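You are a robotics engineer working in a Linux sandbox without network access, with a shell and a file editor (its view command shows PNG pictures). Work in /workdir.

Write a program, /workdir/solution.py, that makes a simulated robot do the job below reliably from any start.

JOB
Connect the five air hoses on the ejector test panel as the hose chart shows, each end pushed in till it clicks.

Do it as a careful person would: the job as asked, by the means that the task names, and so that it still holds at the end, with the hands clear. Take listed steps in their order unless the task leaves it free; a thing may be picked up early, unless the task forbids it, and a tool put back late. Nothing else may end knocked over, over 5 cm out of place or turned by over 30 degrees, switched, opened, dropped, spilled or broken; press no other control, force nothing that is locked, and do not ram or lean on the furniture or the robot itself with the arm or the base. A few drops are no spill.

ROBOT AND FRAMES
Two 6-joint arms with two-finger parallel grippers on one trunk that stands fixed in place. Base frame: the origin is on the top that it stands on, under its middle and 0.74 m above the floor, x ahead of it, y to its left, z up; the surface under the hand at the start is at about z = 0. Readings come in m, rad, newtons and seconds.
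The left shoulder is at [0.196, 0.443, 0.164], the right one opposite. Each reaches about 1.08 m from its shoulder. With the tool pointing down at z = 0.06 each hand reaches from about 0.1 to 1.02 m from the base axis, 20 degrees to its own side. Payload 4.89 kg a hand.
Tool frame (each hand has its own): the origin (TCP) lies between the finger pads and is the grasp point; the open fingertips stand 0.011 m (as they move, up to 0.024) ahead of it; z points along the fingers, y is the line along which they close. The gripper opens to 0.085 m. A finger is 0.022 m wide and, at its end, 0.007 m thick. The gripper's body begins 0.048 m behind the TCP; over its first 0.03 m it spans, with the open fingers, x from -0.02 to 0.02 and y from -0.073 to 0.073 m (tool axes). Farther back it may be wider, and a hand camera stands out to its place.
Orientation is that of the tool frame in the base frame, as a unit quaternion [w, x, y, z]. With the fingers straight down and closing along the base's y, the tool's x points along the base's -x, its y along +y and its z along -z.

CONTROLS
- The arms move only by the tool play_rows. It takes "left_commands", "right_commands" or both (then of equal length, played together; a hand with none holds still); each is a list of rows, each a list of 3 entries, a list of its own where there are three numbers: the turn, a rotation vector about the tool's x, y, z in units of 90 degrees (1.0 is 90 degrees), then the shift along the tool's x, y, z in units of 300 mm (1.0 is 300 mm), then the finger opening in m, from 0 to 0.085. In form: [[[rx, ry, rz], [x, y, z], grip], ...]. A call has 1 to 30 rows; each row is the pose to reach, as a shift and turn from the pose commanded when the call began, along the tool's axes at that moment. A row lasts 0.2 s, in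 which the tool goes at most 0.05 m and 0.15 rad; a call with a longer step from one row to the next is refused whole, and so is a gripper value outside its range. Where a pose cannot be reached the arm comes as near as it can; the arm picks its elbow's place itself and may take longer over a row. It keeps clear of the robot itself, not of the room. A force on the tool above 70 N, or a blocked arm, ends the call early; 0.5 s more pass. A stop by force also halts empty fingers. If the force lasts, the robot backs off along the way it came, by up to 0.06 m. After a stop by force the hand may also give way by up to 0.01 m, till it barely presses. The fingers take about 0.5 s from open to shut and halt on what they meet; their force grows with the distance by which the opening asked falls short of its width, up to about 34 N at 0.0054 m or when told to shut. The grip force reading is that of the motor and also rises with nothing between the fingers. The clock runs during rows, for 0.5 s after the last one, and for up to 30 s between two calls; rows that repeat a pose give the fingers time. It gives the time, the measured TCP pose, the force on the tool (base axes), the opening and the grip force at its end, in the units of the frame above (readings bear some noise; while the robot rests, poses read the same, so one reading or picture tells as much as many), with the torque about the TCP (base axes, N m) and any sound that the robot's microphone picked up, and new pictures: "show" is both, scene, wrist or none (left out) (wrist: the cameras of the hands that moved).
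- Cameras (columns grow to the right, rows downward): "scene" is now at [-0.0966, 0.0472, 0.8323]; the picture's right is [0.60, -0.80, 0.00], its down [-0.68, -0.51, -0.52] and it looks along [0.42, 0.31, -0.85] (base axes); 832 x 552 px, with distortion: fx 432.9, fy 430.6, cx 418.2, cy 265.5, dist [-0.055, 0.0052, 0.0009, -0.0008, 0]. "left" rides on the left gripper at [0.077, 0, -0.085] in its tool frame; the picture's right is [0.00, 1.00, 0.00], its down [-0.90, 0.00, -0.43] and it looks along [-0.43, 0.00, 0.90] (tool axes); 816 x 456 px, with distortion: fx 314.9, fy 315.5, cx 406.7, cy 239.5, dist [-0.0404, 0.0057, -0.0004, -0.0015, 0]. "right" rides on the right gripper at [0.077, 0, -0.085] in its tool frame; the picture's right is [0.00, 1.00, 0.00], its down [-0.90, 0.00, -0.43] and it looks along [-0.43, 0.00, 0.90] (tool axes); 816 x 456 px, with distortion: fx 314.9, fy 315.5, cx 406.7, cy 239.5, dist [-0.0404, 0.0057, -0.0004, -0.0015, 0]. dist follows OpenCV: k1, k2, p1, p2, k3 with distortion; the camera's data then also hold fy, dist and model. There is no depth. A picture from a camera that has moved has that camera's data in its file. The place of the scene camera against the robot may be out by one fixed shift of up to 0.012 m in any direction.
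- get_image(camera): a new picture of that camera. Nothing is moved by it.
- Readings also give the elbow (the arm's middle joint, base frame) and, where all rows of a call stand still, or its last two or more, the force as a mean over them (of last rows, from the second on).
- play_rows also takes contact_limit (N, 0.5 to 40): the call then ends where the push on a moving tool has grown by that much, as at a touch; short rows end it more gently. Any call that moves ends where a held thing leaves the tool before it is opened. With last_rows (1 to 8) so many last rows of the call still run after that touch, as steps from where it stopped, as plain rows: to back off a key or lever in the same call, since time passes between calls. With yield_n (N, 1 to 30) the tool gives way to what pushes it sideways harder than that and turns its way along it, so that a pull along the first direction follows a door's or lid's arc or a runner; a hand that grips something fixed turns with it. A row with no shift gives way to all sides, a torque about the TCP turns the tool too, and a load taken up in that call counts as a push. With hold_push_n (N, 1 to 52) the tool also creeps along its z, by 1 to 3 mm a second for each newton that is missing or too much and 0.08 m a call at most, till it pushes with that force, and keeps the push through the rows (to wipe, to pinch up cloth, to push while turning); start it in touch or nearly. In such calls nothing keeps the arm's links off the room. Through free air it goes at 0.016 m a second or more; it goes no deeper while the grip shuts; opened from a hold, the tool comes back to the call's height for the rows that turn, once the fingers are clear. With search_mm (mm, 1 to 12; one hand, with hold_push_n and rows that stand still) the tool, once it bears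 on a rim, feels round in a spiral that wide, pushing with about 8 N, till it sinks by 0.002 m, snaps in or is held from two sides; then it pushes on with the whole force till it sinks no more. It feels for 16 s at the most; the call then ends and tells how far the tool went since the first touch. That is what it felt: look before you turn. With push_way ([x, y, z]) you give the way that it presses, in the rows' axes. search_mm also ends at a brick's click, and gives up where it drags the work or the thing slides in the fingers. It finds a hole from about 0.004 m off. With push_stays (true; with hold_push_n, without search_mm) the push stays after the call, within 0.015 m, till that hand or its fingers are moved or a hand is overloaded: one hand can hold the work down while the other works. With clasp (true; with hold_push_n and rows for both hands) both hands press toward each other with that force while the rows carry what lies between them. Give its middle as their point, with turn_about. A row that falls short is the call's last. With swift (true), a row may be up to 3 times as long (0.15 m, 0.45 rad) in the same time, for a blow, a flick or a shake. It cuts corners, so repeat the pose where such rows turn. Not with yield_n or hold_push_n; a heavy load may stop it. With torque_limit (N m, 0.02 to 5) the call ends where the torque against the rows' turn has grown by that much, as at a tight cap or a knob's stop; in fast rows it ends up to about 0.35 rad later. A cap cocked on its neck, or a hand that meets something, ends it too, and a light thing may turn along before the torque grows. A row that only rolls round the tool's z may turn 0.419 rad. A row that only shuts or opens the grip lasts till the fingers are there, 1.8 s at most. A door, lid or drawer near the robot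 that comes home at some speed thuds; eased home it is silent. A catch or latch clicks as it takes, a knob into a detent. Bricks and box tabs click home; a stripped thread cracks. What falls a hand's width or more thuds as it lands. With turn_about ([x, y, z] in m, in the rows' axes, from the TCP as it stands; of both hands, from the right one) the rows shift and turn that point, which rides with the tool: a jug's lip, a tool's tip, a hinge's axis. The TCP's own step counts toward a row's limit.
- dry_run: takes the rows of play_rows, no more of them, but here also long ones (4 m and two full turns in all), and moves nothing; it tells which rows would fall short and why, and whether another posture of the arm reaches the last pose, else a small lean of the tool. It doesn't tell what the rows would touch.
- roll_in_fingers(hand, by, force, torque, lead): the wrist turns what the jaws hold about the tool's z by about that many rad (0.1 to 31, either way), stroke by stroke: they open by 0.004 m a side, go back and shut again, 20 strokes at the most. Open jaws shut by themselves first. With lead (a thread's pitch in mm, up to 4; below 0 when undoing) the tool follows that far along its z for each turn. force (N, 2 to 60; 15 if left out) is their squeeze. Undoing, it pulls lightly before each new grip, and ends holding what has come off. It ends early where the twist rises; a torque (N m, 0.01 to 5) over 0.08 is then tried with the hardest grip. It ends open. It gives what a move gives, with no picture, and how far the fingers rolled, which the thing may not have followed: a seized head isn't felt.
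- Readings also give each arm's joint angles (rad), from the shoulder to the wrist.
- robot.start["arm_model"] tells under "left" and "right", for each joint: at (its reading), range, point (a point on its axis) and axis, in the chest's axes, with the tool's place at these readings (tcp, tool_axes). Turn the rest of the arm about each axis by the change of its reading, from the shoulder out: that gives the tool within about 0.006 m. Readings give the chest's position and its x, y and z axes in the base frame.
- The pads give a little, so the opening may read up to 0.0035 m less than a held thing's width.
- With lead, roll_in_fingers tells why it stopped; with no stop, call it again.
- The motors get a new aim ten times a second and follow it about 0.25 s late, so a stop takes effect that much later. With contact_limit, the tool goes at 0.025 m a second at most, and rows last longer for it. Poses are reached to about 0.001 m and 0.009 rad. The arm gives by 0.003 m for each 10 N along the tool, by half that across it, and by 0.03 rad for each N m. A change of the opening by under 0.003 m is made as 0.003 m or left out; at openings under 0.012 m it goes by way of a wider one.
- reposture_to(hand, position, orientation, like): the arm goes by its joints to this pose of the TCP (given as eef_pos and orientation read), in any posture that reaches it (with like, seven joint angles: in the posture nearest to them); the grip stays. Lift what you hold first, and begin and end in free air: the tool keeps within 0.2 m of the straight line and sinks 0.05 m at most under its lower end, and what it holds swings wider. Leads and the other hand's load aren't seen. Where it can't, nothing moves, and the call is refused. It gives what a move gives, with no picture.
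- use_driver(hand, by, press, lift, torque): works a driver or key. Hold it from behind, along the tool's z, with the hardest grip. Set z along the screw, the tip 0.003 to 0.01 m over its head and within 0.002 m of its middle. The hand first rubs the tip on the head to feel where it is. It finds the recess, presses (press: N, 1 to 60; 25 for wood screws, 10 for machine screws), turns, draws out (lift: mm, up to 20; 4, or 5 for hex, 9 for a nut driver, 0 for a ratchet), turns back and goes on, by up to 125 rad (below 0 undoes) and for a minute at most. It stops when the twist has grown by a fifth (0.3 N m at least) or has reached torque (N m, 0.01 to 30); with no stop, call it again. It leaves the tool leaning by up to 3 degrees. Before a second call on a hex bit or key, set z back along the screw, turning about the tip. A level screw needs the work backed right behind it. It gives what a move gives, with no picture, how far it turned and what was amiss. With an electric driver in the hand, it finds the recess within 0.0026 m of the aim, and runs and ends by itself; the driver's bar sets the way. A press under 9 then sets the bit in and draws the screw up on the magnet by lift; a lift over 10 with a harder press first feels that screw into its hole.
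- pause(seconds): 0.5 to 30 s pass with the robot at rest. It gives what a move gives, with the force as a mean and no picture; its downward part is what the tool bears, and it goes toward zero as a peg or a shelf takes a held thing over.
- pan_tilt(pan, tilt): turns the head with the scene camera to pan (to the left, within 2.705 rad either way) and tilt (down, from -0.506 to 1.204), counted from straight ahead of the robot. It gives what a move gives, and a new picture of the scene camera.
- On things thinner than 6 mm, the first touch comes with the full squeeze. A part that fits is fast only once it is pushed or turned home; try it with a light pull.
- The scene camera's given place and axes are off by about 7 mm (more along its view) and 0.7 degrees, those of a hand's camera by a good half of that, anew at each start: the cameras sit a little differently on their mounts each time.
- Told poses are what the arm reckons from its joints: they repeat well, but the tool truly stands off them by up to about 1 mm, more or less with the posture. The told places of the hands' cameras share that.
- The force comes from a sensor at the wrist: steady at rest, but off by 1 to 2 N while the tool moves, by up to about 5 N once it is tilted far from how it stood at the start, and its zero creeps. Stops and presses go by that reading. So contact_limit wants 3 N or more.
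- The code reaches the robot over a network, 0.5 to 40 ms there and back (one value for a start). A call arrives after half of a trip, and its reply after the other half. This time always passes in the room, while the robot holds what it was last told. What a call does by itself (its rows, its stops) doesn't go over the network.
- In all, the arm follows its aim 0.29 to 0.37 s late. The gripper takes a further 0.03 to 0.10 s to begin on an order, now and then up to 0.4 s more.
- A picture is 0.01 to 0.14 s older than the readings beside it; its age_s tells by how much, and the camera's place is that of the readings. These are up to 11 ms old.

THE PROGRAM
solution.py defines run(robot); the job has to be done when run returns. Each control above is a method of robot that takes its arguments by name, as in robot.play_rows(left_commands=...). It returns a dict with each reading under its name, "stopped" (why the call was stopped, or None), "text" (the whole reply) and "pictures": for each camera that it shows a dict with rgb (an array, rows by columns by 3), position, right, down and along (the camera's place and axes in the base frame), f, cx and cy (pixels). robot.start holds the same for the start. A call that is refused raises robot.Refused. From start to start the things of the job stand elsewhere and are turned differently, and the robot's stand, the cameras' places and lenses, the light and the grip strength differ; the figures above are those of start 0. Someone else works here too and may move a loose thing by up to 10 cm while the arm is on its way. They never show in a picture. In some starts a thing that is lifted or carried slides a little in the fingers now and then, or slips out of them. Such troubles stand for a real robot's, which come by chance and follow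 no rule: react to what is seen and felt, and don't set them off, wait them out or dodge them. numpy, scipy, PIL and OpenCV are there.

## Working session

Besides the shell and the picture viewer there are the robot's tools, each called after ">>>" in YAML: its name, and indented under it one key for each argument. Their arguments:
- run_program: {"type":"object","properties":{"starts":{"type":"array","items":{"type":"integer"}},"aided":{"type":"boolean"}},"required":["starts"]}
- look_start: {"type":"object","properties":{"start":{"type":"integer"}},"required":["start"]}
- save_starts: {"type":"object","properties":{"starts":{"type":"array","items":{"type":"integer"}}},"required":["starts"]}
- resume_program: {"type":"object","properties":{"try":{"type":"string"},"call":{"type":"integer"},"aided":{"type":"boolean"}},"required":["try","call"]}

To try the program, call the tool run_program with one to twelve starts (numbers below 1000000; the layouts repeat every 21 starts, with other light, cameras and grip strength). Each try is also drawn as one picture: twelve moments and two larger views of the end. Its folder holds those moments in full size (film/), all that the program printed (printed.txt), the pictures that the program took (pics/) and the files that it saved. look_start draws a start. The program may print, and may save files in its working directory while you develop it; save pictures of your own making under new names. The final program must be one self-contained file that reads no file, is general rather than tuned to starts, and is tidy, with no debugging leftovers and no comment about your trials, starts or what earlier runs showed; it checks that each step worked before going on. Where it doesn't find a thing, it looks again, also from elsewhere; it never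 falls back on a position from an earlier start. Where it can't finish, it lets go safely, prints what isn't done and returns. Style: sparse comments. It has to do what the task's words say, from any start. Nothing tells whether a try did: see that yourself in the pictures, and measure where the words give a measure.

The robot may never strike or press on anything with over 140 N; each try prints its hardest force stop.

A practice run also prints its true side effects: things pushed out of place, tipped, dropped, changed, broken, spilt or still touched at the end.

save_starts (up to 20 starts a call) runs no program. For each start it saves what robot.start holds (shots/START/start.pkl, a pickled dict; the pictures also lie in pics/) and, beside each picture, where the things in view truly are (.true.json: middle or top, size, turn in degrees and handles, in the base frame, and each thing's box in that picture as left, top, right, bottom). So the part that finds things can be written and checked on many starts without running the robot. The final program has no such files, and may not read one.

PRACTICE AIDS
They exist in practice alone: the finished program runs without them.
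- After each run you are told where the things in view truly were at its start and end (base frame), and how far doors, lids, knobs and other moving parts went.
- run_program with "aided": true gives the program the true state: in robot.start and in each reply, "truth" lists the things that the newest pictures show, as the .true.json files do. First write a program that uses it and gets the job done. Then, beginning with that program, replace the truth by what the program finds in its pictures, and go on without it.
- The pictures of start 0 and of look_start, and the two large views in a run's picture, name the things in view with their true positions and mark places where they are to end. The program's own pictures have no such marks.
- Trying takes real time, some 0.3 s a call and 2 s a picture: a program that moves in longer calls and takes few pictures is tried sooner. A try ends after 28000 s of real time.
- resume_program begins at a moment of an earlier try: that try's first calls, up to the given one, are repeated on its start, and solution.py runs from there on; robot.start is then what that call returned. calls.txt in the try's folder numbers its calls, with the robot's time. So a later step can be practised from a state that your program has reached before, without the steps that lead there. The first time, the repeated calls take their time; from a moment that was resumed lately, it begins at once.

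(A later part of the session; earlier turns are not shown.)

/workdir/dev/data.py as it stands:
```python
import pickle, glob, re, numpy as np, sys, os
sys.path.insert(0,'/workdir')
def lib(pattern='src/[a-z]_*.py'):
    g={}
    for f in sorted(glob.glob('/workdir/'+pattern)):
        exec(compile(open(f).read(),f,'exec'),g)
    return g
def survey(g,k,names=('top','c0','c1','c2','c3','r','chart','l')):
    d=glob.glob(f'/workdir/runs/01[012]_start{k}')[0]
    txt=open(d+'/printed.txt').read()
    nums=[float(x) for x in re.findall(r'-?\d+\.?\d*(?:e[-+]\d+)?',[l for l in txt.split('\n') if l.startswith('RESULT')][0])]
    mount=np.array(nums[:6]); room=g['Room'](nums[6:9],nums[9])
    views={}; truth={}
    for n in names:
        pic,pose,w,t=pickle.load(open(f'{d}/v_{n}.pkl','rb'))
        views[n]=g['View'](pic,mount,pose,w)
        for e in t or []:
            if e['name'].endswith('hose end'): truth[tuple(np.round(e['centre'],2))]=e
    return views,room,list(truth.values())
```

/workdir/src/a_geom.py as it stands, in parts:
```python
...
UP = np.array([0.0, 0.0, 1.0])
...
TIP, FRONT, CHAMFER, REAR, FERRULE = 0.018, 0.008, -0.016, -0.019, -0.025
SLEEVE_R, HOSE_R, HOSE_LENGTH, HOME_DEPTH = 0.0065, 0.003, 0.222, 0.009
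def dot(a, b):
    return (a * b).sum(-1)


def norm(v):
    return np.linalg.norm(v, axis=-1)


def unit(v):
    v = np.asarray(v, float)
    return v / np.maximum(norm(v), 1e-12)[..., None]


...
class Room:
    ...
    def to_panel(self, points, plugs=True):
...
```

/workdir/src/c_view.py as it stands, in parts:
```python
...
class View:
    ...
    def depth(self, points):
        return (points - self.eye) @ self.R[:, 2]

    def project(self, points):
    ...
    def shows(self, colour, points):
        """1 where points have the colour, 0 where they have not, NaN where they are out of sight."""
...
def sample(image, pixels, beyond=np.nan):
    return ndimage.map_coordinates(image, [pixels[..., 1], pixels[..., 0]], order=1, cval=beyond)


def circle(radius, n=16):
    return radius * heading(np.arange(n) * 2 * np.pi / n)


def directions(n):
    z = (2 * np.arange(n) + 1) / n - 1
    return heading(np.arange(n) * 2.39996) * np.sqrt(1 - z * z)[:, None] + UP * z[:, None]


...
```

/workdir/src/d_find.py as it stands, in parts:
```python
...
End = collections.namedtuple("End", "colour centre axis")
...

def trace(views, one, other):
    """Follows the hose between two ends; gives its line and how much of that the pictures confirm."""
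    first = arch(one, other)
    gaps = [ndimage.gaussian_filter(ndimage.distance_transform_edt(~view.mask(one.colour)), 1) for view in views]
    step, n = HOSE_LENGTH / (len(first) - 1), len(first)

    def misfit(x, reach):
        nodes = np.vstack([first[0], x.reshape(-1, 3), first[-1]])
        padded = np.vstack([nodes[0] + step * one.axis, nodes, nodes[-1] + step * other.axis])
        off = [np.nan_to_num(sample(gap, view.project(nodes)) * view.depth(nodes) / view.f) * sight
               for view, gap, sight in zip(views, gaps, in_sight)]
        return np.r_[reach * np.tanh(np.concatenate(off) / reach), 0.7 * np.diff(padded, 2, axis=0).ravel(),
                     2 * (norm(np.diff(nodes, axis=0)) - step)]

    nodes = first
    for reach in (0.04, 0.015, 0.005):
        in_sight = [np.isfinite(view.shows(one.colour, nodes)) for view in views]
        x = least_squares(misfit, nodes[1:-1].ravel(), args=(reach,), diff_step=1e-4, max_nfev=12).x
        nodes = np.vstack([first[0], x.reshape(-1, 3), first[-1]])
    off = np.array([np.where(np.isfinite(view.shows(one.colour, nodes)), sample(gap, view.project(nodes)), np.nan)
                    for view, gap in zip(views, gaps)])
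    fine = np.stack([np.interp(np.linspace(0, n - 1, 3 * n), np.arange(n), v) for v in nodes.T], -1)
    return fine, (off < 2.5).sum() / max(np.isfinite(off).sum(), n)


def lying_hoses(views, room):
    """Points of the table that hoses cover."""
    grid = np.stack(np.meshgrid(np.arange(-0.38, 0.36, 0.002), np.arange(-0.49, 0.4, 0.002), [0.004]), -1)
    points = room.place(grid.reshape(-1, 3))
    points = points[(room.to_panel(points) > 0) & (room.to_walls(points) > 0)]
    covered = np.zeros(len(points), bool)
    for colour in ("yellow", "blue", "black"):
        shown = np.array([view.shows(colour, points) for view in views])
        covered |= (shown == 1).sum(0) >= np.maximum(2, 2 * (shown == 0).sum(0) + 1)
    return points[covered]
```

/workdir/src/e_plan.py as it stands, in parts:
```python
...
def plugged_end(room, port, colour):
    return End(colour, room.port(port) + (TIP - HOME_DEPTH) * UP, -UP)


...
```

```bash
cd /workdir; cut -c1-220 runs/013_start0/printed.txt | head -175
```

```text
[10 20s p5] ROOM [ 0.0022  0.      0.0055 -0.0063 -0.0027  0.0019] [ 0.3699  0.4526 -0.0001] -0.0018
[11 22s p5] STEP yellow 2B RIGHT BACK False
[11 22s p5]    rise 0 25 0.0000
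[18 37s p8]   found [0.1796 0.245  0.0064] [-0.9848  0.1739  0.    ] err [ 0.6  1.  -0.6] yaw 170/-100.0 tilt 90.0/90
[18 37s p8]   found [0.4433 0.1955 0.0064] [ 0.9836 -0.1802 -0.    ] err [ 0.3  0.5 -0.6] yaw -10/-100.0 tilt 90.0/90
[22 44s p10]   refine [0.1785 0.2448 0.0061] [-0.9833  0.1821  0.0007] (1.0000, 0.9259) err [-0.5  0.8 -0.9] yaw 170/-100.0 tilt 90.0/90
[22 44s p10]   grip 0.9055 [0.1967 0.2414 0.0235] lean 0.6100 depth 0.0057 skew 0.0000 roll [0.     0.0002 1.    ] back [0.     0.0002 1.    ]
[24 46s p11]   standoff [0.1782 0.2447 0.0059] [-0.9842  0.1769 -0.0076] (0.9630, 0.9259, 1.0000) err [-0.8  0.7 -1.1] yaw 170/-100.0 tilt 89.6/90
[27 51s p11]   closed 0.0128 33.8000 [ 1.53 -1.13  4.8 ] [ 0.      0.     -0.0001]
[27 51s p11]   hold ([-0.0032  0.      0.0249], 0.6104)
[28 51s p12]    held err [-0.7  0.  -0.7] yaw 170/-101.0 tilt 90.0/90
[29 53s p12]    rise 0 25 0.0000
[33 65s p13]    flop blob [ 0.0627  0.1375 -0.031 ] 0.4837
[33 65s p13]   flop 1.1434 -84.4907 (true flop -81 reach 0.166 dz -0.042) err [-0.6  0.4 -0.4] yaw 22/60.0 tilt 0.2/1
[33 65s p13]   plan first (0.1315, 1B, -0.1745)
[38 74s p15]    held err [-1.3  0.1 -0.1] yaw 67/80.0 tilt 0.1/1 (true flop -78 reach 0.181 dz -0.021)
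[38 74s p15]    bore [405.5996 107.3001] [404.4206 107.4286]
[38 74s p15]    bore [404.9679 224.7695] [403.297 225.145]
[38 74s p15]   seat 1B way -10.0000 mouth-port [-0.1365 -0.693  -0.174 ]
[38 74s p15]     peck 0.0000 0.0000
[42 79s p15]      push [0.2339 0.8145 0.7735] [-0.05  0.    0.14] ()
[43 80s p15]      push [ 0.1224  0.4253 -0.1285] [-1.42  0.06  1.66] ()
[44 82s p15]      push [-0.2776  0.6253 -1.0285] [-1.08 -0.03  3.09] ()
[45 83s p15]      push [-0.0472  0.5304 -1.6963] [-0.95  0.16  5.08] ()
[46 84s p15]      push [-0.1357  0.4196 -2.3943] [-0.02  0.95  6.55] ()
[47 85s p15]      push [-0.3278  0.4991 -3.3913] [0.69 1.67 7.61] ()
[48 87s p15]      push [-0.1077  0.4453 -3.8211] [-1.53  0.01 10.59] ()
[49 88s p15]      push [-0.1118  0.4758 -4.3247] [-0.37 -2.45 13.21] ()
[50 89s p15]      push [-0.2882  0.8141 -4.6162] [-0.28  0.56 14.06] ()
[51 90s p15]      push [-0.3614  0.7092 -5.0826] [-0.76  0.75 16.32] ()
[52 91s p15]       !! None (heard: snap) [0.2863 0.4736 0.0876]
[52 91s p15]      push [-0.1661  0.5145 -8.7265] [ 1.52 -0.85 10.69] (heard: snap)
yellow hose clicked into 1B
[55 95s p15]    rise 0 25 0.0000
[56 97s p15] STEP yellow 1B LEFT BACK True
[62 103s p18]   found [0.3162 0.72   0.0064] [-0.9989 -0.0473 -0.    ] err [ 0.2 -1.  -0.6] yaw -177/-87.0 tilt 90.0/90
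[62 103s p18]   found [0.2655 0.6446 0.0166] [-0.0047  0.5053 -0.8629] err [ 0.5 -0.4  0.6] yaw 91/-76.0 tilt 30.4/30
[62 103s p18]   traced ((0.5278, [0.3162 0.72   0.0064]), (1.0000, [0.2655 0.6446 0.0166]))
[62 103s p18]   plan second 0.3669 (-0.0722, -0.0947)
[67 116s p20]   refine [0.2654 0.6459 0.0156] [-0.0186  0.4908 -0.8711] (0.9455, 0.9815) err [ 0.4  0.9 -0.4] yaw 92/-76.0 tilt 29.4/30
[67 116s p20]   plan second 0.3696 (-0.0744, -0.1231)
[67 116s p20]   grip 0.2257 [0.2619 0.6479 0.038 ] lean 0.6100 depth 0.0095 skew 0.0000 roll [-0.2885  0.8315  0.4747] back [-0.2885  0.8315  0.4747]
[69 119s p21]   standoff [0.2653 0.646  0.0156] [-0.0231  0.4945 -0.8689] (0.9636, 1.0000, 0.9273) err [ 0.3  1.  -0.4] yaw 93/-76.0 tilt 29.7/30
[74 126s p21]   closed 0.0128 33.8000 [ 0.05  0.22 -0.96] [0.     0.0001 0.    ]
[74 126s p21]   hold ([-0.0007  0.      0.0229], 0.6095)
[75 126s p22]    held err [-0.3  0.2 -0.4] yaw 93/-75.0 tilt 29.7/30
[81 136s p24]    held err [-0.1  0.7 -0.9] yaw 118/-83.0 tilt 0.3/1
[81 136s p24]    bore [402.0234 169.1052] [400.2802 168.1914]
[81 136s p24]    bore [403.0141 221.7999] [401.3656 221.3409]
[81 136s p24]   seat LEFT BACK way 100.0645 mouth-port [ 0.8284 -0.2192  0.1183]
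[81 136s p24]     peck 0.0000 0.0000
[85 141s p24]      push [-0.1857 -0.5797  1.4994] [0.03 0.05 0.  ] ()
[86 142s p24]      push [-0.0857 -0.4797  0.3994] [ 0.01 -0.18 -0.11] ()
[87 144s p24]      push [-1.095  -0.09   -0.5037] [-1.52  0.24  1.92] ()
[88 145s p24]      push [-1.2274  0.1766 -1.8803] [-1.21 -0.14  3.04] ()
[89 146s p24]      push [-1.0857  0.0203 -2.7006] [-2.11  1.2   4.61] ()
[90 147s p24]      push [-1.1142  0.0656 -3.2374] [-0.48 -0.71  6.18] ()
[91 148s p24]      push [-1.3142  0.1656 -4.2374] [-0.34 -0.92  7.25] ()
[92 150s p24]      push [-1.3068  0.168  -4.6997] [-0.3  -1.17  9.18] ()
[93 151s p24]      push [-1.2467  0.0327 -5.3132] [ 1.96 -0.86 11.96] ()
[94 152s p24]      push [-1.1712  0.0078 -5.5192] [-1.83 -0.2  13.34] ()
[95 153s p24]      push [-1.1559  0.2221 -5.8169] [-0.24  0.41 15.9 ] ()
[96 155s p24]      push [-1.0467  0.2327 -5.9132] [ 0.07  0.25 16.86] ()
[97 156s p24]       !! None (heard: snap) [0.2724 0.6013 0.081 ]
[97 156s p24]      push [-1.0124  0.0911 -9.3778] [0.41 0.68 9.25] (heard: snap)
yellow hose clicked into LEFT BACK
[100 160s p24]    rise 0 25 0.0000
[105 166s p26]   arc 1.0000 [0.0019 0.0022 0.0048]
[105 166s p26] STEP yellow 2B RIGHT BACK False
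[117 188s p32]   found [0.5845 0.7344 0.0064] [ 0.9987  0.0503 -0.    ] err [ 0.5 -0.6 -0.6] yaw 3/-87.0 tilt 90.0/90
[117 188s p32]   found [0.3158 0.7211 0.0064] [-0.9984 -0.0571  0.    ] err [-0.2  0.1 -0.6] yaw -177/-87.0 tilt 90.0/90
[121 195s p34]   refine [0.3152 0.7209 0.0064] [-0.9981 -0.0599  0.0103] (0.8889, 1.0000) err [-0.8 -0.1 -0.6] yaw -177/-87.0 tilt 90.6/90
[121 195s p34]   grip 0.7100 [0.3324 0.722  0.0255] lean 0.7850 depth 0.0057 skew 0.0000 roll [ 0.     -0.0001  1.    ] back [ 0.     -0.0001  1.    ]
[123 198s p35]   standoff [0.3154 0.7209 0.0064] [-0.9983 -0.0579  0.0079] (0.9630, 0.9444, 0.9091) err [-0.6 -0.1 -0.6] yaw -177/-87.0 tilt 90.5/90
[128 205s p35]   closed 0.0128 33.7000 [1.64 0.1  4.08] [0.     0.0001 0.0001]
[128 205s p35]   hold ([-0.0014  0.      0.0247], 0.7795)
[129 205s p36]    held err [-0.6 -0.1 -0.5] yaw -176/-87.0 tilt 90.0/90
[130 206s p36]    rise 0 25 0.0000
[134 219s p37]    flop blob [ 0.0373  0.142  -0.0473] 0.5160
[134 219s p37]   flop 1.3137 -84.7278 (true flop -81 reach 0.162 dz -0.054) err [-0.7  0.  -0.8] yaw -95/70.0 tilt 0.2/1
[134 219s p37]   plan first (0.5825, 2B, -1.5708)
[139 229s p39]    held err [-0.5  0.7 -0.5] yaw 168/0.0 tilt 0.2/1 (true flop -79 reach 0.165 dz -0.058, true flop 1 reach 0.047 dz -0.028, true flop -2 reach 0.158 dz -0.033)
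[139 229s p39]    bore [404.978  72.759] [403.8199  72.1704]
[139 229s p39]    bore [404.9129 213.3303] [404.9368 213.1729]
[139 229s p39]   seat 2B way -90.0000 mouth-port [-0.2901  0.3095 -0.0111]
[139 229s p39]     peck 0.0000 0.0000
[143 234s p39]      push [0.4709 0.7086 1.3477] [ 0.2   0.04 -0.29] ()
[144 235s p39]      push [0.6709 0.5086 0.5477] [ 0.12  0.15 -0.14] ()
[145 236s p39]      push [ 0.5765  0.1269 -1.0425] [-0.11 -0.72  1.52] ()
[146 238s p39]      push [ 0.4765  0.0269 -1.6425] [-0.4   0.03  2.96] ()
[147 239s p39]      push [ 0.4765 -0.0826 -2.2945] [-0.95 -0.13  4.93] ()
[148 240s p39]      push [ 0.6315  0.1624 -2.8699] [-1.66 -0.23  6.53] ()
[149 241s p39]      push [ 0.4261  0.0715 -3.2115] [-0.48  1.47  9.09] ()
[150 242s p39]      push [ 0.5159  0.2719 -4.4123] [-2.54  0.05 10.37] ()
[151 244s p39]      push [ 0.5363  0.2709 -4.8104] [ 0.51 -0.29 12.05] ()
[152 245s p39]      push [ 0.5363  0.2709 -4.8104] [ 0.42 -0.24 12.22] ()
[153 246s p39]      push [ 0.4103  0.2808 -5.6536] [-4.07 -0.5  16.1 ] ()
[154 247s p39]      push [ 0.3754  0.3252 -5.8278] [-0.95 -0.74 16.84] ()
[155 248s p39]       !! None (heard: snap) [0.2694 0.4107 0.0856]
[155 248s p39]      push [ 0.3915  0.1255 -8.8339] [0.6  0.01 8.9 ] (heard: snap)
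yellow hose clicked into 2B
[158 252s p39]    rise 0 25 0.0000
[159 254s p39] STEP yellow 2B RIGHT BACK True
[165 265s p42]   found [0.4314 0.4795 0.0173] [ 0.4905  0.1726 -0.8542] err [-1.6 -0.5  1.3] yaw 19/-145.0 tilt 31.3/31
[165 265s p42]   traced ((1.0000, [0.4314 0.4795 0.0173]))
[165 265s p42]   plan second 1.2580 (-1.8335, -2.1703)
[170 276s p44]   refine [0.4335 0.4793 0.0158] [ 0.4633  0.1566 -0.8722] (0.9423, 0.9074) err [ 0.5 -0.7 -0.2] yaw 19/-145.0 tilt 29.3/31
[170 276s p44]   plan second 1.2713 (-1.8283, -2.1580)
[170 276s p44]   grip 0.1700 [0.4367 0.4767 0.0381] lean 0.6100 depth 0.0095 skew 0.0000 roll [0.8811 0.024  0.4723] back [0.8811 0.024  0.4723]
[172 278s p45]   standoff [0.4338 0.4795 0.0158] [ 0.4676  0.1605 -0.8693] (0.9038, 0.9630, 0.9091) err [ 0.8 -0.5 -0.2] yaw 19/-145.0 tilt 29.6/31
[177 285s p45]   closed 0.0128 33.8000 [ 0.6  -0.14  1.28] [0. 0. 0.]
[177 285s p45]   hold ([-0.0001  0.      0.0219], 0.6117)
[178 285s p46]    held err [ 0.8  0.4 -0.2] yaw 20/-145.0 tilt 29.8/31
[186 305s p48]    held err [-0.9 -0.7 -0.7] yaw 77/90.0 tilt 0.3/1
[186 305s p48]    bore [402.7018 168.6338] [402.3898 168.0994]
[186 305s p48]    bore [401.6157 223.0676] [401.4875 222.4674]
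[186 305s p48]   seat RIGHT BACK way -119.9666 mouth-port [-0.0158  0.1733  0.2095]
[186 305s p48]     peck 0.0000 0.0000
[190 310s p48]      push [-0.4866  0.4444  0.6514] [-0.1   0.15 -0.03] ()
[191 312s p48]      push [-0.2866  0.4444 -0.3486] [0.05 0.04 0.22] ()
[192 313s p48]      push [-0.3149 -0.3977 -0.7787] [-0.05 -2.57  2.76] ()
[193 314s p48]      push [ 0.1134 -0.7556 -1.8486] [-0.38 -0.99  3.24] ()
[194 315s p48]      push [ 0.0758 -0.4233 -2.5272] [-1.06 -0.08  4.96] ()
[195 317s p48]      push [-0.0619 -0.5911 -3.5057] [-1.48  0.4   7.81] ()
[196 318s p48]      push [-0.1597 -0.5214 -3.5959] [-0.39 -1.53  9.4 ] ()
[197 319s p48]      push [ 0.1357 -0.5609 -4.8153] [-0.74 -0.72 10.27] ()
[198 320s p48]      push [ 0.0932 -0.5683 -5.3125] [-2.37  0.49 12.9 ] ()
[199 322s p48]      push [ 0.0686 -0.6794 -5.3653] [ 1.45  1.01 13.1 ] ()
[200 323s p48]      push [ 0.098  -0.7286 -5.7938] [-1.01 -0.79 15.32] ()
[201 324s p48]      push [-0.2094 -0.6848 -6.1315] [ 0.32  1.55 17.86] ()
[202 325s p48]       !! None (heard: snap) [0.268  0.3061 0.08  ]
[202 325s p48]      push [-0.0718 -0.7689 -9.9192] [-0.25 -1.31  9.9 ] (heard: snap)
yellow hose clicked into RIGHT BACK
[205 329s p48]    rise 0 25 0.0000
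[210 338s p50]   arc 1.0000 [0.0142 0.0062 0.0069]
[210 338s p50] STEP blue 2A RIGHT OUT False
[216 350s p53]   found [0.5116 0.1529 0.0064] [ 0.9979  0.0646 -0.    ] err [0.6 0.9 0.4] yaw 4/-87.0 tilt 90.0/90
[216 350s p53]   found [0.2423 0.1392 0.0064] [-0.9987 -0.0518 -0.    ] err [-0.7  1.2  0.4] yaw -177/-87.0 tilt 90.0/90
[220 357s p55]   refine [0.2425 0.1388 0.0066] [-0.9987 -0.051  -0.0083] (1.0000, 0.9815) err [-0.5  0.8  0.6] yaw -177/-87.0 tilt 89.5/90
[220 357s p55]   grip 0.5700 [0.261  0.1397 0.0235] lean 0.6100 depth 0.0057 skew 0.0000 roll [ 0.     -0.0001  1.    ] back [ 0.     -0.0001  1.    ]
[222 360s p56]   standoff [0.2425 0.1386 0.0072] [-0.9988 -0.0466 -0.0178] (0.7778, 0.9815, 0.8727) err [-0.5  0.6  1.2] yaw -177/-87.0 tilt 89.0/90
[227 367s p56]   closed 0.0128 33.5000 [ 1.71 -0.33  4.15] [0.0002 0.0002 0.0011]
[227 367s p56]   hold ([-0.0032  0.      0.0245], 0.6122)
[228 367s p57]    held err [-0.3  0.4  0.5] yaw -177/-87.0 tilt 90.0/90
[229 369s p57]    rise 0 25 0.0000
[233 381s p58]    flop blob [ 0.0717  0.1325 -0.0618] 0.4676
[233 381s p58]   flop 1.0747 -78.4257 (true flop -76 reach 0.158 dz -0.070) err [ 0.2 -0.7 -0. ] yaw -21/40.0 tilt 0.1/1
[233 381s p58]   plan first (0.1362, 1A, -0.5236)
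[238 389s p60]    held err [-0.2 -0.1 -0. ] yaw -103/50.0 tilt 0.2/1 (true flop -92 reach 0.204 dz -0.090, true flop -75 reach 0.160 dz -0.075)
[238 389s p60]    bore [404.6753 107.0342] [403.5227 106.8727]
[238 389s p60]    bore [404.5988 224.683 ] [403.7778 225.3114]
[238 389s p60]   seat 1A way -30.0000 mouth-port [-0.493  -0.3009 -0.3783]
[238 389s p60]     peck 0.0000 0.0000
[240 392s p60]      push [-0.2264  0.0022  1.4259] [ 0.15 -0.07  0.26] ()
[241 394s p60]      push [0.219  0.1525 0.2421] [1.25 0.59 1.53] ()
[242 395s p60]      push [ 0.1604  0.3087 -0.5044] [0.26 0.67 3.08] ()
[243 396s p60]      push [ 0.2604  0.0087 -1.3044] [-0.01  0.59  5.19] ()
[244 397s p60]      push [ 0.2434 -0.1786 -1.9946] [-0.46  0.34  6.63] ()
[245 398s p60]      push [ 0.1756 -0.063  -2.7636] [-0.89  0.42  7.92] ()
[246 400s p60]      push [ 0.2206  0.1463 -3.7026] [-0.56 -0.94 10.37] ()
[247 401s p60]      push [ 0.263   0.2431 -4.093 ] [-1.7  -0.25 13.2 ] ()
[248 402s p60]      push [ 0.1983  0.0121 -4.0554] [ 1.18 -0.65 13.63] ()
[249 403s p60]      push [ 0.2592 -0.0094 -4.4975] [-0.48  1.84 15.97] ()
[250 404s p60]       !! None (heard: snap) [0.3343 0.4682 0.0876]
[250 404s p60]      push [ 0.3283  0.093  -8.1353] [-0.14 -2.01  9.09] (heard: snap)
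blue hose clicked into 1A
[253 408s p60]    rise 0 25 0.0000
[254 410s p60] STEP blue 1A LEFT OUT True
[260 420s p63]   found [0.4293 0.6478 0.0064] [ 0.9878 -0.156   0.    ] err [ 0.3 -1.2  0.4] yaw -9/-98.0 tilt 90.0/90
[260 420s p63]   found [0.1627 0.6877 0.0079] [-0.9326  0.3012 -0.1989] err [-0.3  0.7  0.9] yaw 162/-98.0 tilt 78.5/90
[260 420s p63]   traced ((0.8750, [0.4293 0.6478 0.0064]))
[260 420s p63]   plan second 5.5601 (0.4237, 0.5055)
[264 431s p65]   refine [0.4302 0.6481 0.0057] [ 0.9898 -0.1423 -0.0112] (0.9444, 0.8889) err [ 1.2 -0.9 -0.3] yaw -8/-98.0 tilt 89.4/90
[264 431s p65]   plan second 5.8546 (0.4257, 0.4917)
[264 431s p65]   grip 5.4136 [0.416  0.6446 0.0248] lean 0.9600 depth 0.0076 skew 0.6000 roll [0.     0.0001 1.    ] back [0.     0.0001 1.    ]
```

View /workdir/runs/013_start0/film.png

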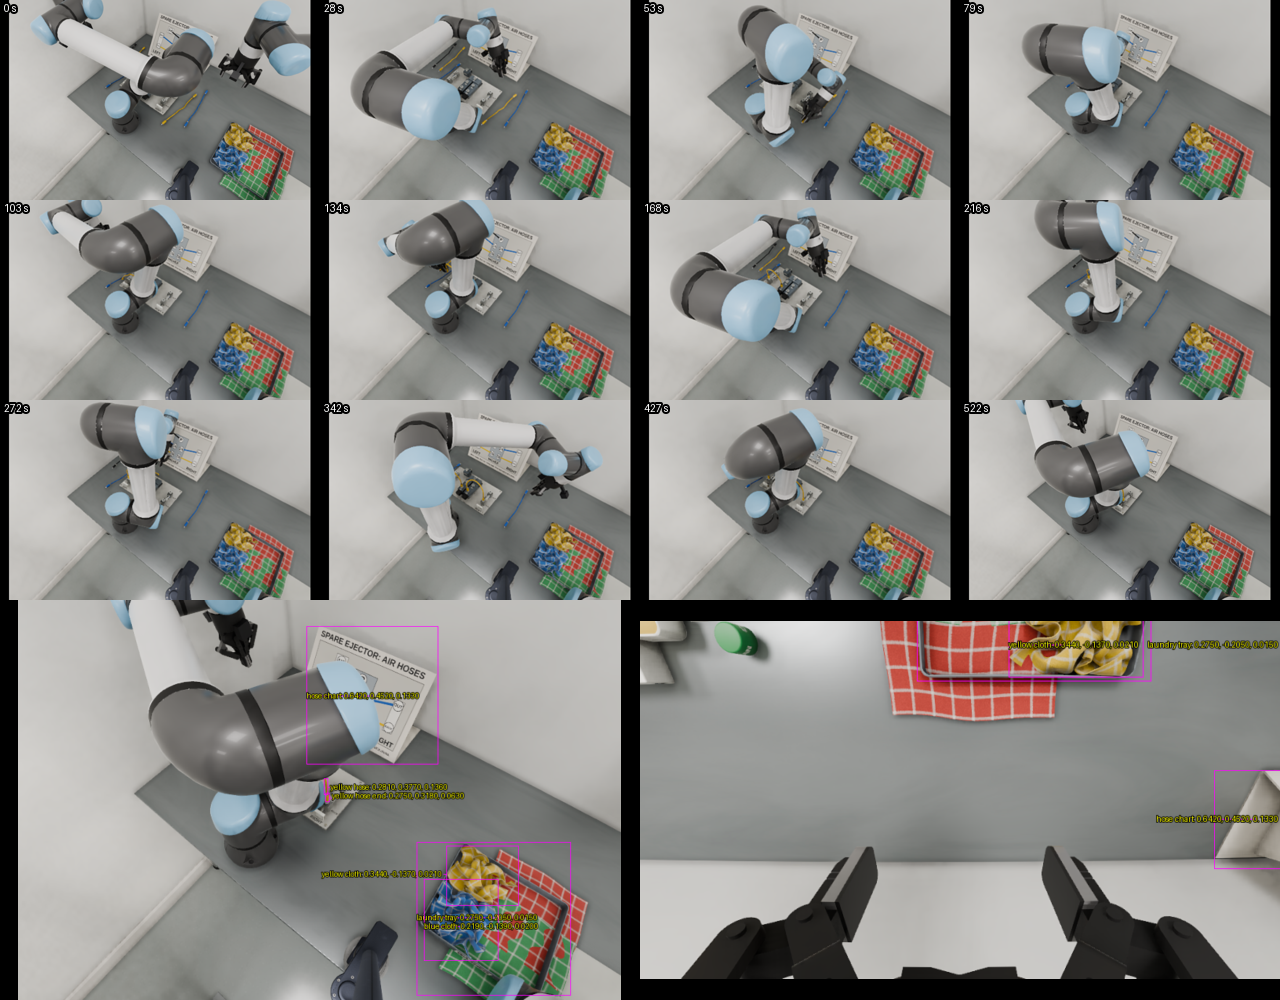

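```bash
cd /workdir; cat >> dev/data.py <<'EOF'
import cv2
def load(g,run,n):
    d=pickle.load(open(glob.glob(f'/workdir/runs/{run}*/v_{n:03d}.pkl')[0],'rb'))
    pic=d['pic']; pic['rgb']=cv2.imdecode(pic['rgb'],1)
    v=g['View'](pic,d['mount'],d['pose'],d['width'])
    room=g['Room'](d['origin'],d['yaw']); room.plugged=d['plugged']; room.hoses=d['hoses']
    v.truth=[t for t in d['truth'] or [] if t['name'].endswith('hose end')]; v.room=room; v.hold=d['hold']; v.joints=d['joints']
    return v
def sheet(ims,name='m1.png',cols=2,scale=1):
    ims=[cv2.resize(i,None,fx=scale,fy=scale,interpolation=cv2.INTER_AREA if scale<1 else cv2.INTER_CUBIC) for i in ims]
    while len(ims)%cols: ims.append(ims[0]*0)
    cv2.imwrite('/workdir/dev/'+name,np.vstack([np.hstack(ims[i:i+cols]) for i in range(0,len(ims),cols)])[:,:,::-1])
EOF
cat > dev/v.py <<'EOF'
from data import *
g=lib('src/[a-e]_*.py')
run=sys.argv[1]; ims=[]
for n in sys.argv[2:]:
    v=load(g,run,int(n)); im=v.rgb.copy(); cv2.putText(im,n,(5,20),0,0.7,(255,0,255),2); ims.append(im)
sheet(ims,cols=2 if len(ims)<7 else 3,scale=1 if len(ims)<7 else 0.7)
EOF
cd dev; python v.py 013 61 62 63 60
```

```text
(no output)
```

View /workdir/dev/m1.png

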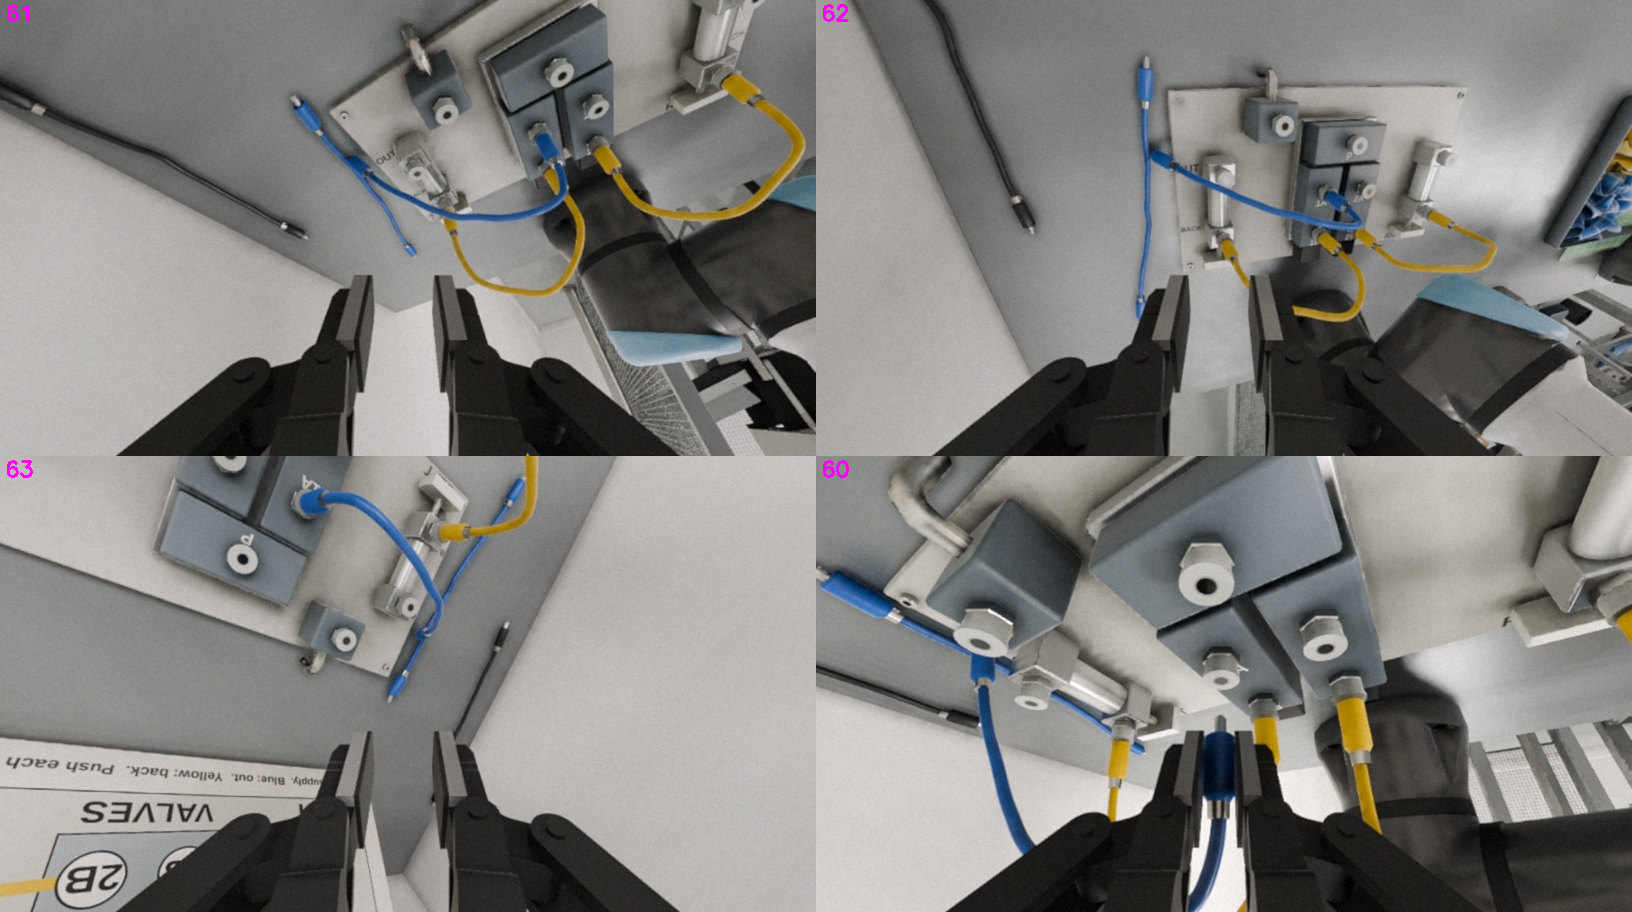

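```bash
cd /workdir; python - <<'EOF'
s=open('src/d_find.py').read()
a=s.index('def trace(views'); b=s.index('def lying_hoses')
s=s[:a]+'''def trace(views, root, room):
    """Follows a hose from one end; gives its line, its other end and the share that the pictures confirm."""
    masks = [view.mask(root.colour) for view in views]
    fields = [ndimage.gaussian_filter(ndimage.distance_transform_edt(mask) - ndimage.distance_transform_edt(~mask), 0.7)
              for mask in masks]

    def strays(points, radius):
        inside = np.array([np.where(np.isnan(view.shows(root.colour, points)), np.nan,
                                    sample(field, view.project(points)) * view.depth(points) / view.f)
                           for view, field in zip(views, fields)])
        return np.where(inside > radius + 0.005, np.nan, np.clip(radius - inside, 0, 0.005))

    bends = np.vstack([0 * UP, 0.13 * directions(14), 0.3 * directions(22), 0.55 * directions(22)])
    radii = [HOSE_R] * 24 + [0.004, SLEEVE_R, 0.004]
    lines, ways, costs = (root.centre + FERRULE * root.axis)[None, None], -root.axis[None], np.zeros(1)
    for radius in radii:
        turned = unit(ways[:, None] + bends)
        points = lines[:, -1:] + HOSE_LENGTH / 24 * turned
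        stiffness, weight = (60, 1) if radius == HOSE_R else (200, 2)
        total = costs[:, None] + stiffness * (1 - dot(turned, ways[:, None])) + weight * (
            np.nan_to_num(strays(points, radius), nan=0.0024) ** 2 / 0.0022 ** 2).sum(0)
        total += 3 * (np.minimum(points[..., 2], room.to_panel(points, plugs=False)) < 0)
        order = np.argsort(total, axis=None)[:6000]
        cells = np.rint(np.c_[points.reshape(-1, 3)[order] / 0.002, turned.reshape(-1, 3)[order] / 0.25])
        keep = order[np.sort(np.unique(cells, axis=0, return_index=True)[1])[:500]]
        parent, bend = np.divmod(keep, len(bends))
        lines = np.concatenate([lines[parent], points[parent, bend][:, None]], 1)
        ways, costs = turned[parent, bend], total[parent, bend]
    best = lines[0]
    axis = unit(best[-1] - best[-4])
    confirmed = (strays(best[1:], np.array(radii)) < 0.003).sum(0) >= 2
    fine = np.stack([np.interp(np.linspace(0, 24, 73), np.arange(25), v) for v in best[:25].T], -1)
    return fine, End(root.colour, best[-4] - FERRULE * axis, axis), confirmed.mean()


'''+s[b:]
open('src/d_find.py','w').write(s)
EOF
cat > dev/t11.py <<'EOF'
from data import *
import time
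g=lib('src/[a-e]_*.py'); globals().update(g)
np.set_printoptions(precision=3,suppress=True)
ims=[]
for ns,port,colour in [((16,17,18),'1B','yellow'),((25,26),'1B','yellow'),((40,41,42),'2B','yellow'),((49,50),'2B','yellow'),((61,62,63),'1A','blue'),((61,62),'1A','blue'),((62,63),'1A','blue'),((61,63),'1A','blue'),((70,71),'LEFT OUT','blue')]:
    vs=[load(g,'013',n) for n in ns]; room=vs[0].room
    t=time.process_time(); ln,end,share=trace(vs,plugged_end(room,port,colour),room); t=time.process_time()-t
    ts=sorted([x for v in vs for x in v.truth],key=lambda x:norm(np.array(x['centre'])-end.centre))
    print(ns,round(t,2),end.centre,end.axis,share,np.round(1000*(end.centre-ts[0]['centre']),1),ts[0]['tilt'], 'along',1000*(end.centre-ts[0]['centre'])@end.axis)
    if len(ns)==3:
      for v in vs:
        im=v.rgb.copy()
        for p in v.project(np.vstack([ln[::3],end.centre,end.centre+TIP*end.axis])): cv2.circle(im,tuple(int(x) for x in p),2,(255,0,0),-1)
        ims.append(im)
sheet(ims,cols=3,scale=0.75)
EOF
cd dev; OMP_NUM_THREADS=1 python t11.py
```

```text
(16, 17, 18) 0.78 [0.266 0.647 0.014] [ 0.005  0.497 -0.868] 1.0 [ 1.4  1.6 -1.7] 30 along 2.2580521737977506
(25, 26) 0.64 [0.353 0.582 0.248] [ 0.468 -0.078  0.88 ] 0.5555555555555556 [ 78.   -5.3 184.4] 0 along 199.28040573773643
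(40, 41, 42) 0.74 [0.431 0.48  0.013] [ 0.443  0.151 -0.884] 1.0 [-1.7  0.4 -2.7] 31 along 1.7053687863701539
(49, 50) 0.64 [0.277 0.323 0.127] [ 0.555 -0.003 -0.832] 0.7407407407407407 [ 2.   5.2 63.6] 2 along -51.840954666565416
(61, 62, 63) 0.77 [0.364 0.645 0.015] [ 0.251  0.532 -0.809] 1.0 [ 4.6  1.5 -1.3] 30 along 3.009209027764591
(61, 62) 0.66 [0.365 0.645 0.018] [ 0.293  0.58  -0.76 ] 1.0 [5.7 2.4 2.4] 30 along 1.2655972301842366
(62, 63) 0.66 [0.364 0.645 0.015] [ 0.258  0.541 -0.8  ] 1.0 [ 5.   1.8 -0.6] 30 along 2.6995847746706882
(61, 63) 0.63 [0.364 0.644 0.015] [ 0.346  0.441 -0.828] 1.0 [ 5.2  1.1 -1.3] 30 along 3.3360977508797043
(70, 71) 0.62 [0.155 0.539 0.111] [-0.818 -0.164 -0.551] 0.6666666666666666 [-2.  -2.8  0.1] 55 along 2.095684696148789
```

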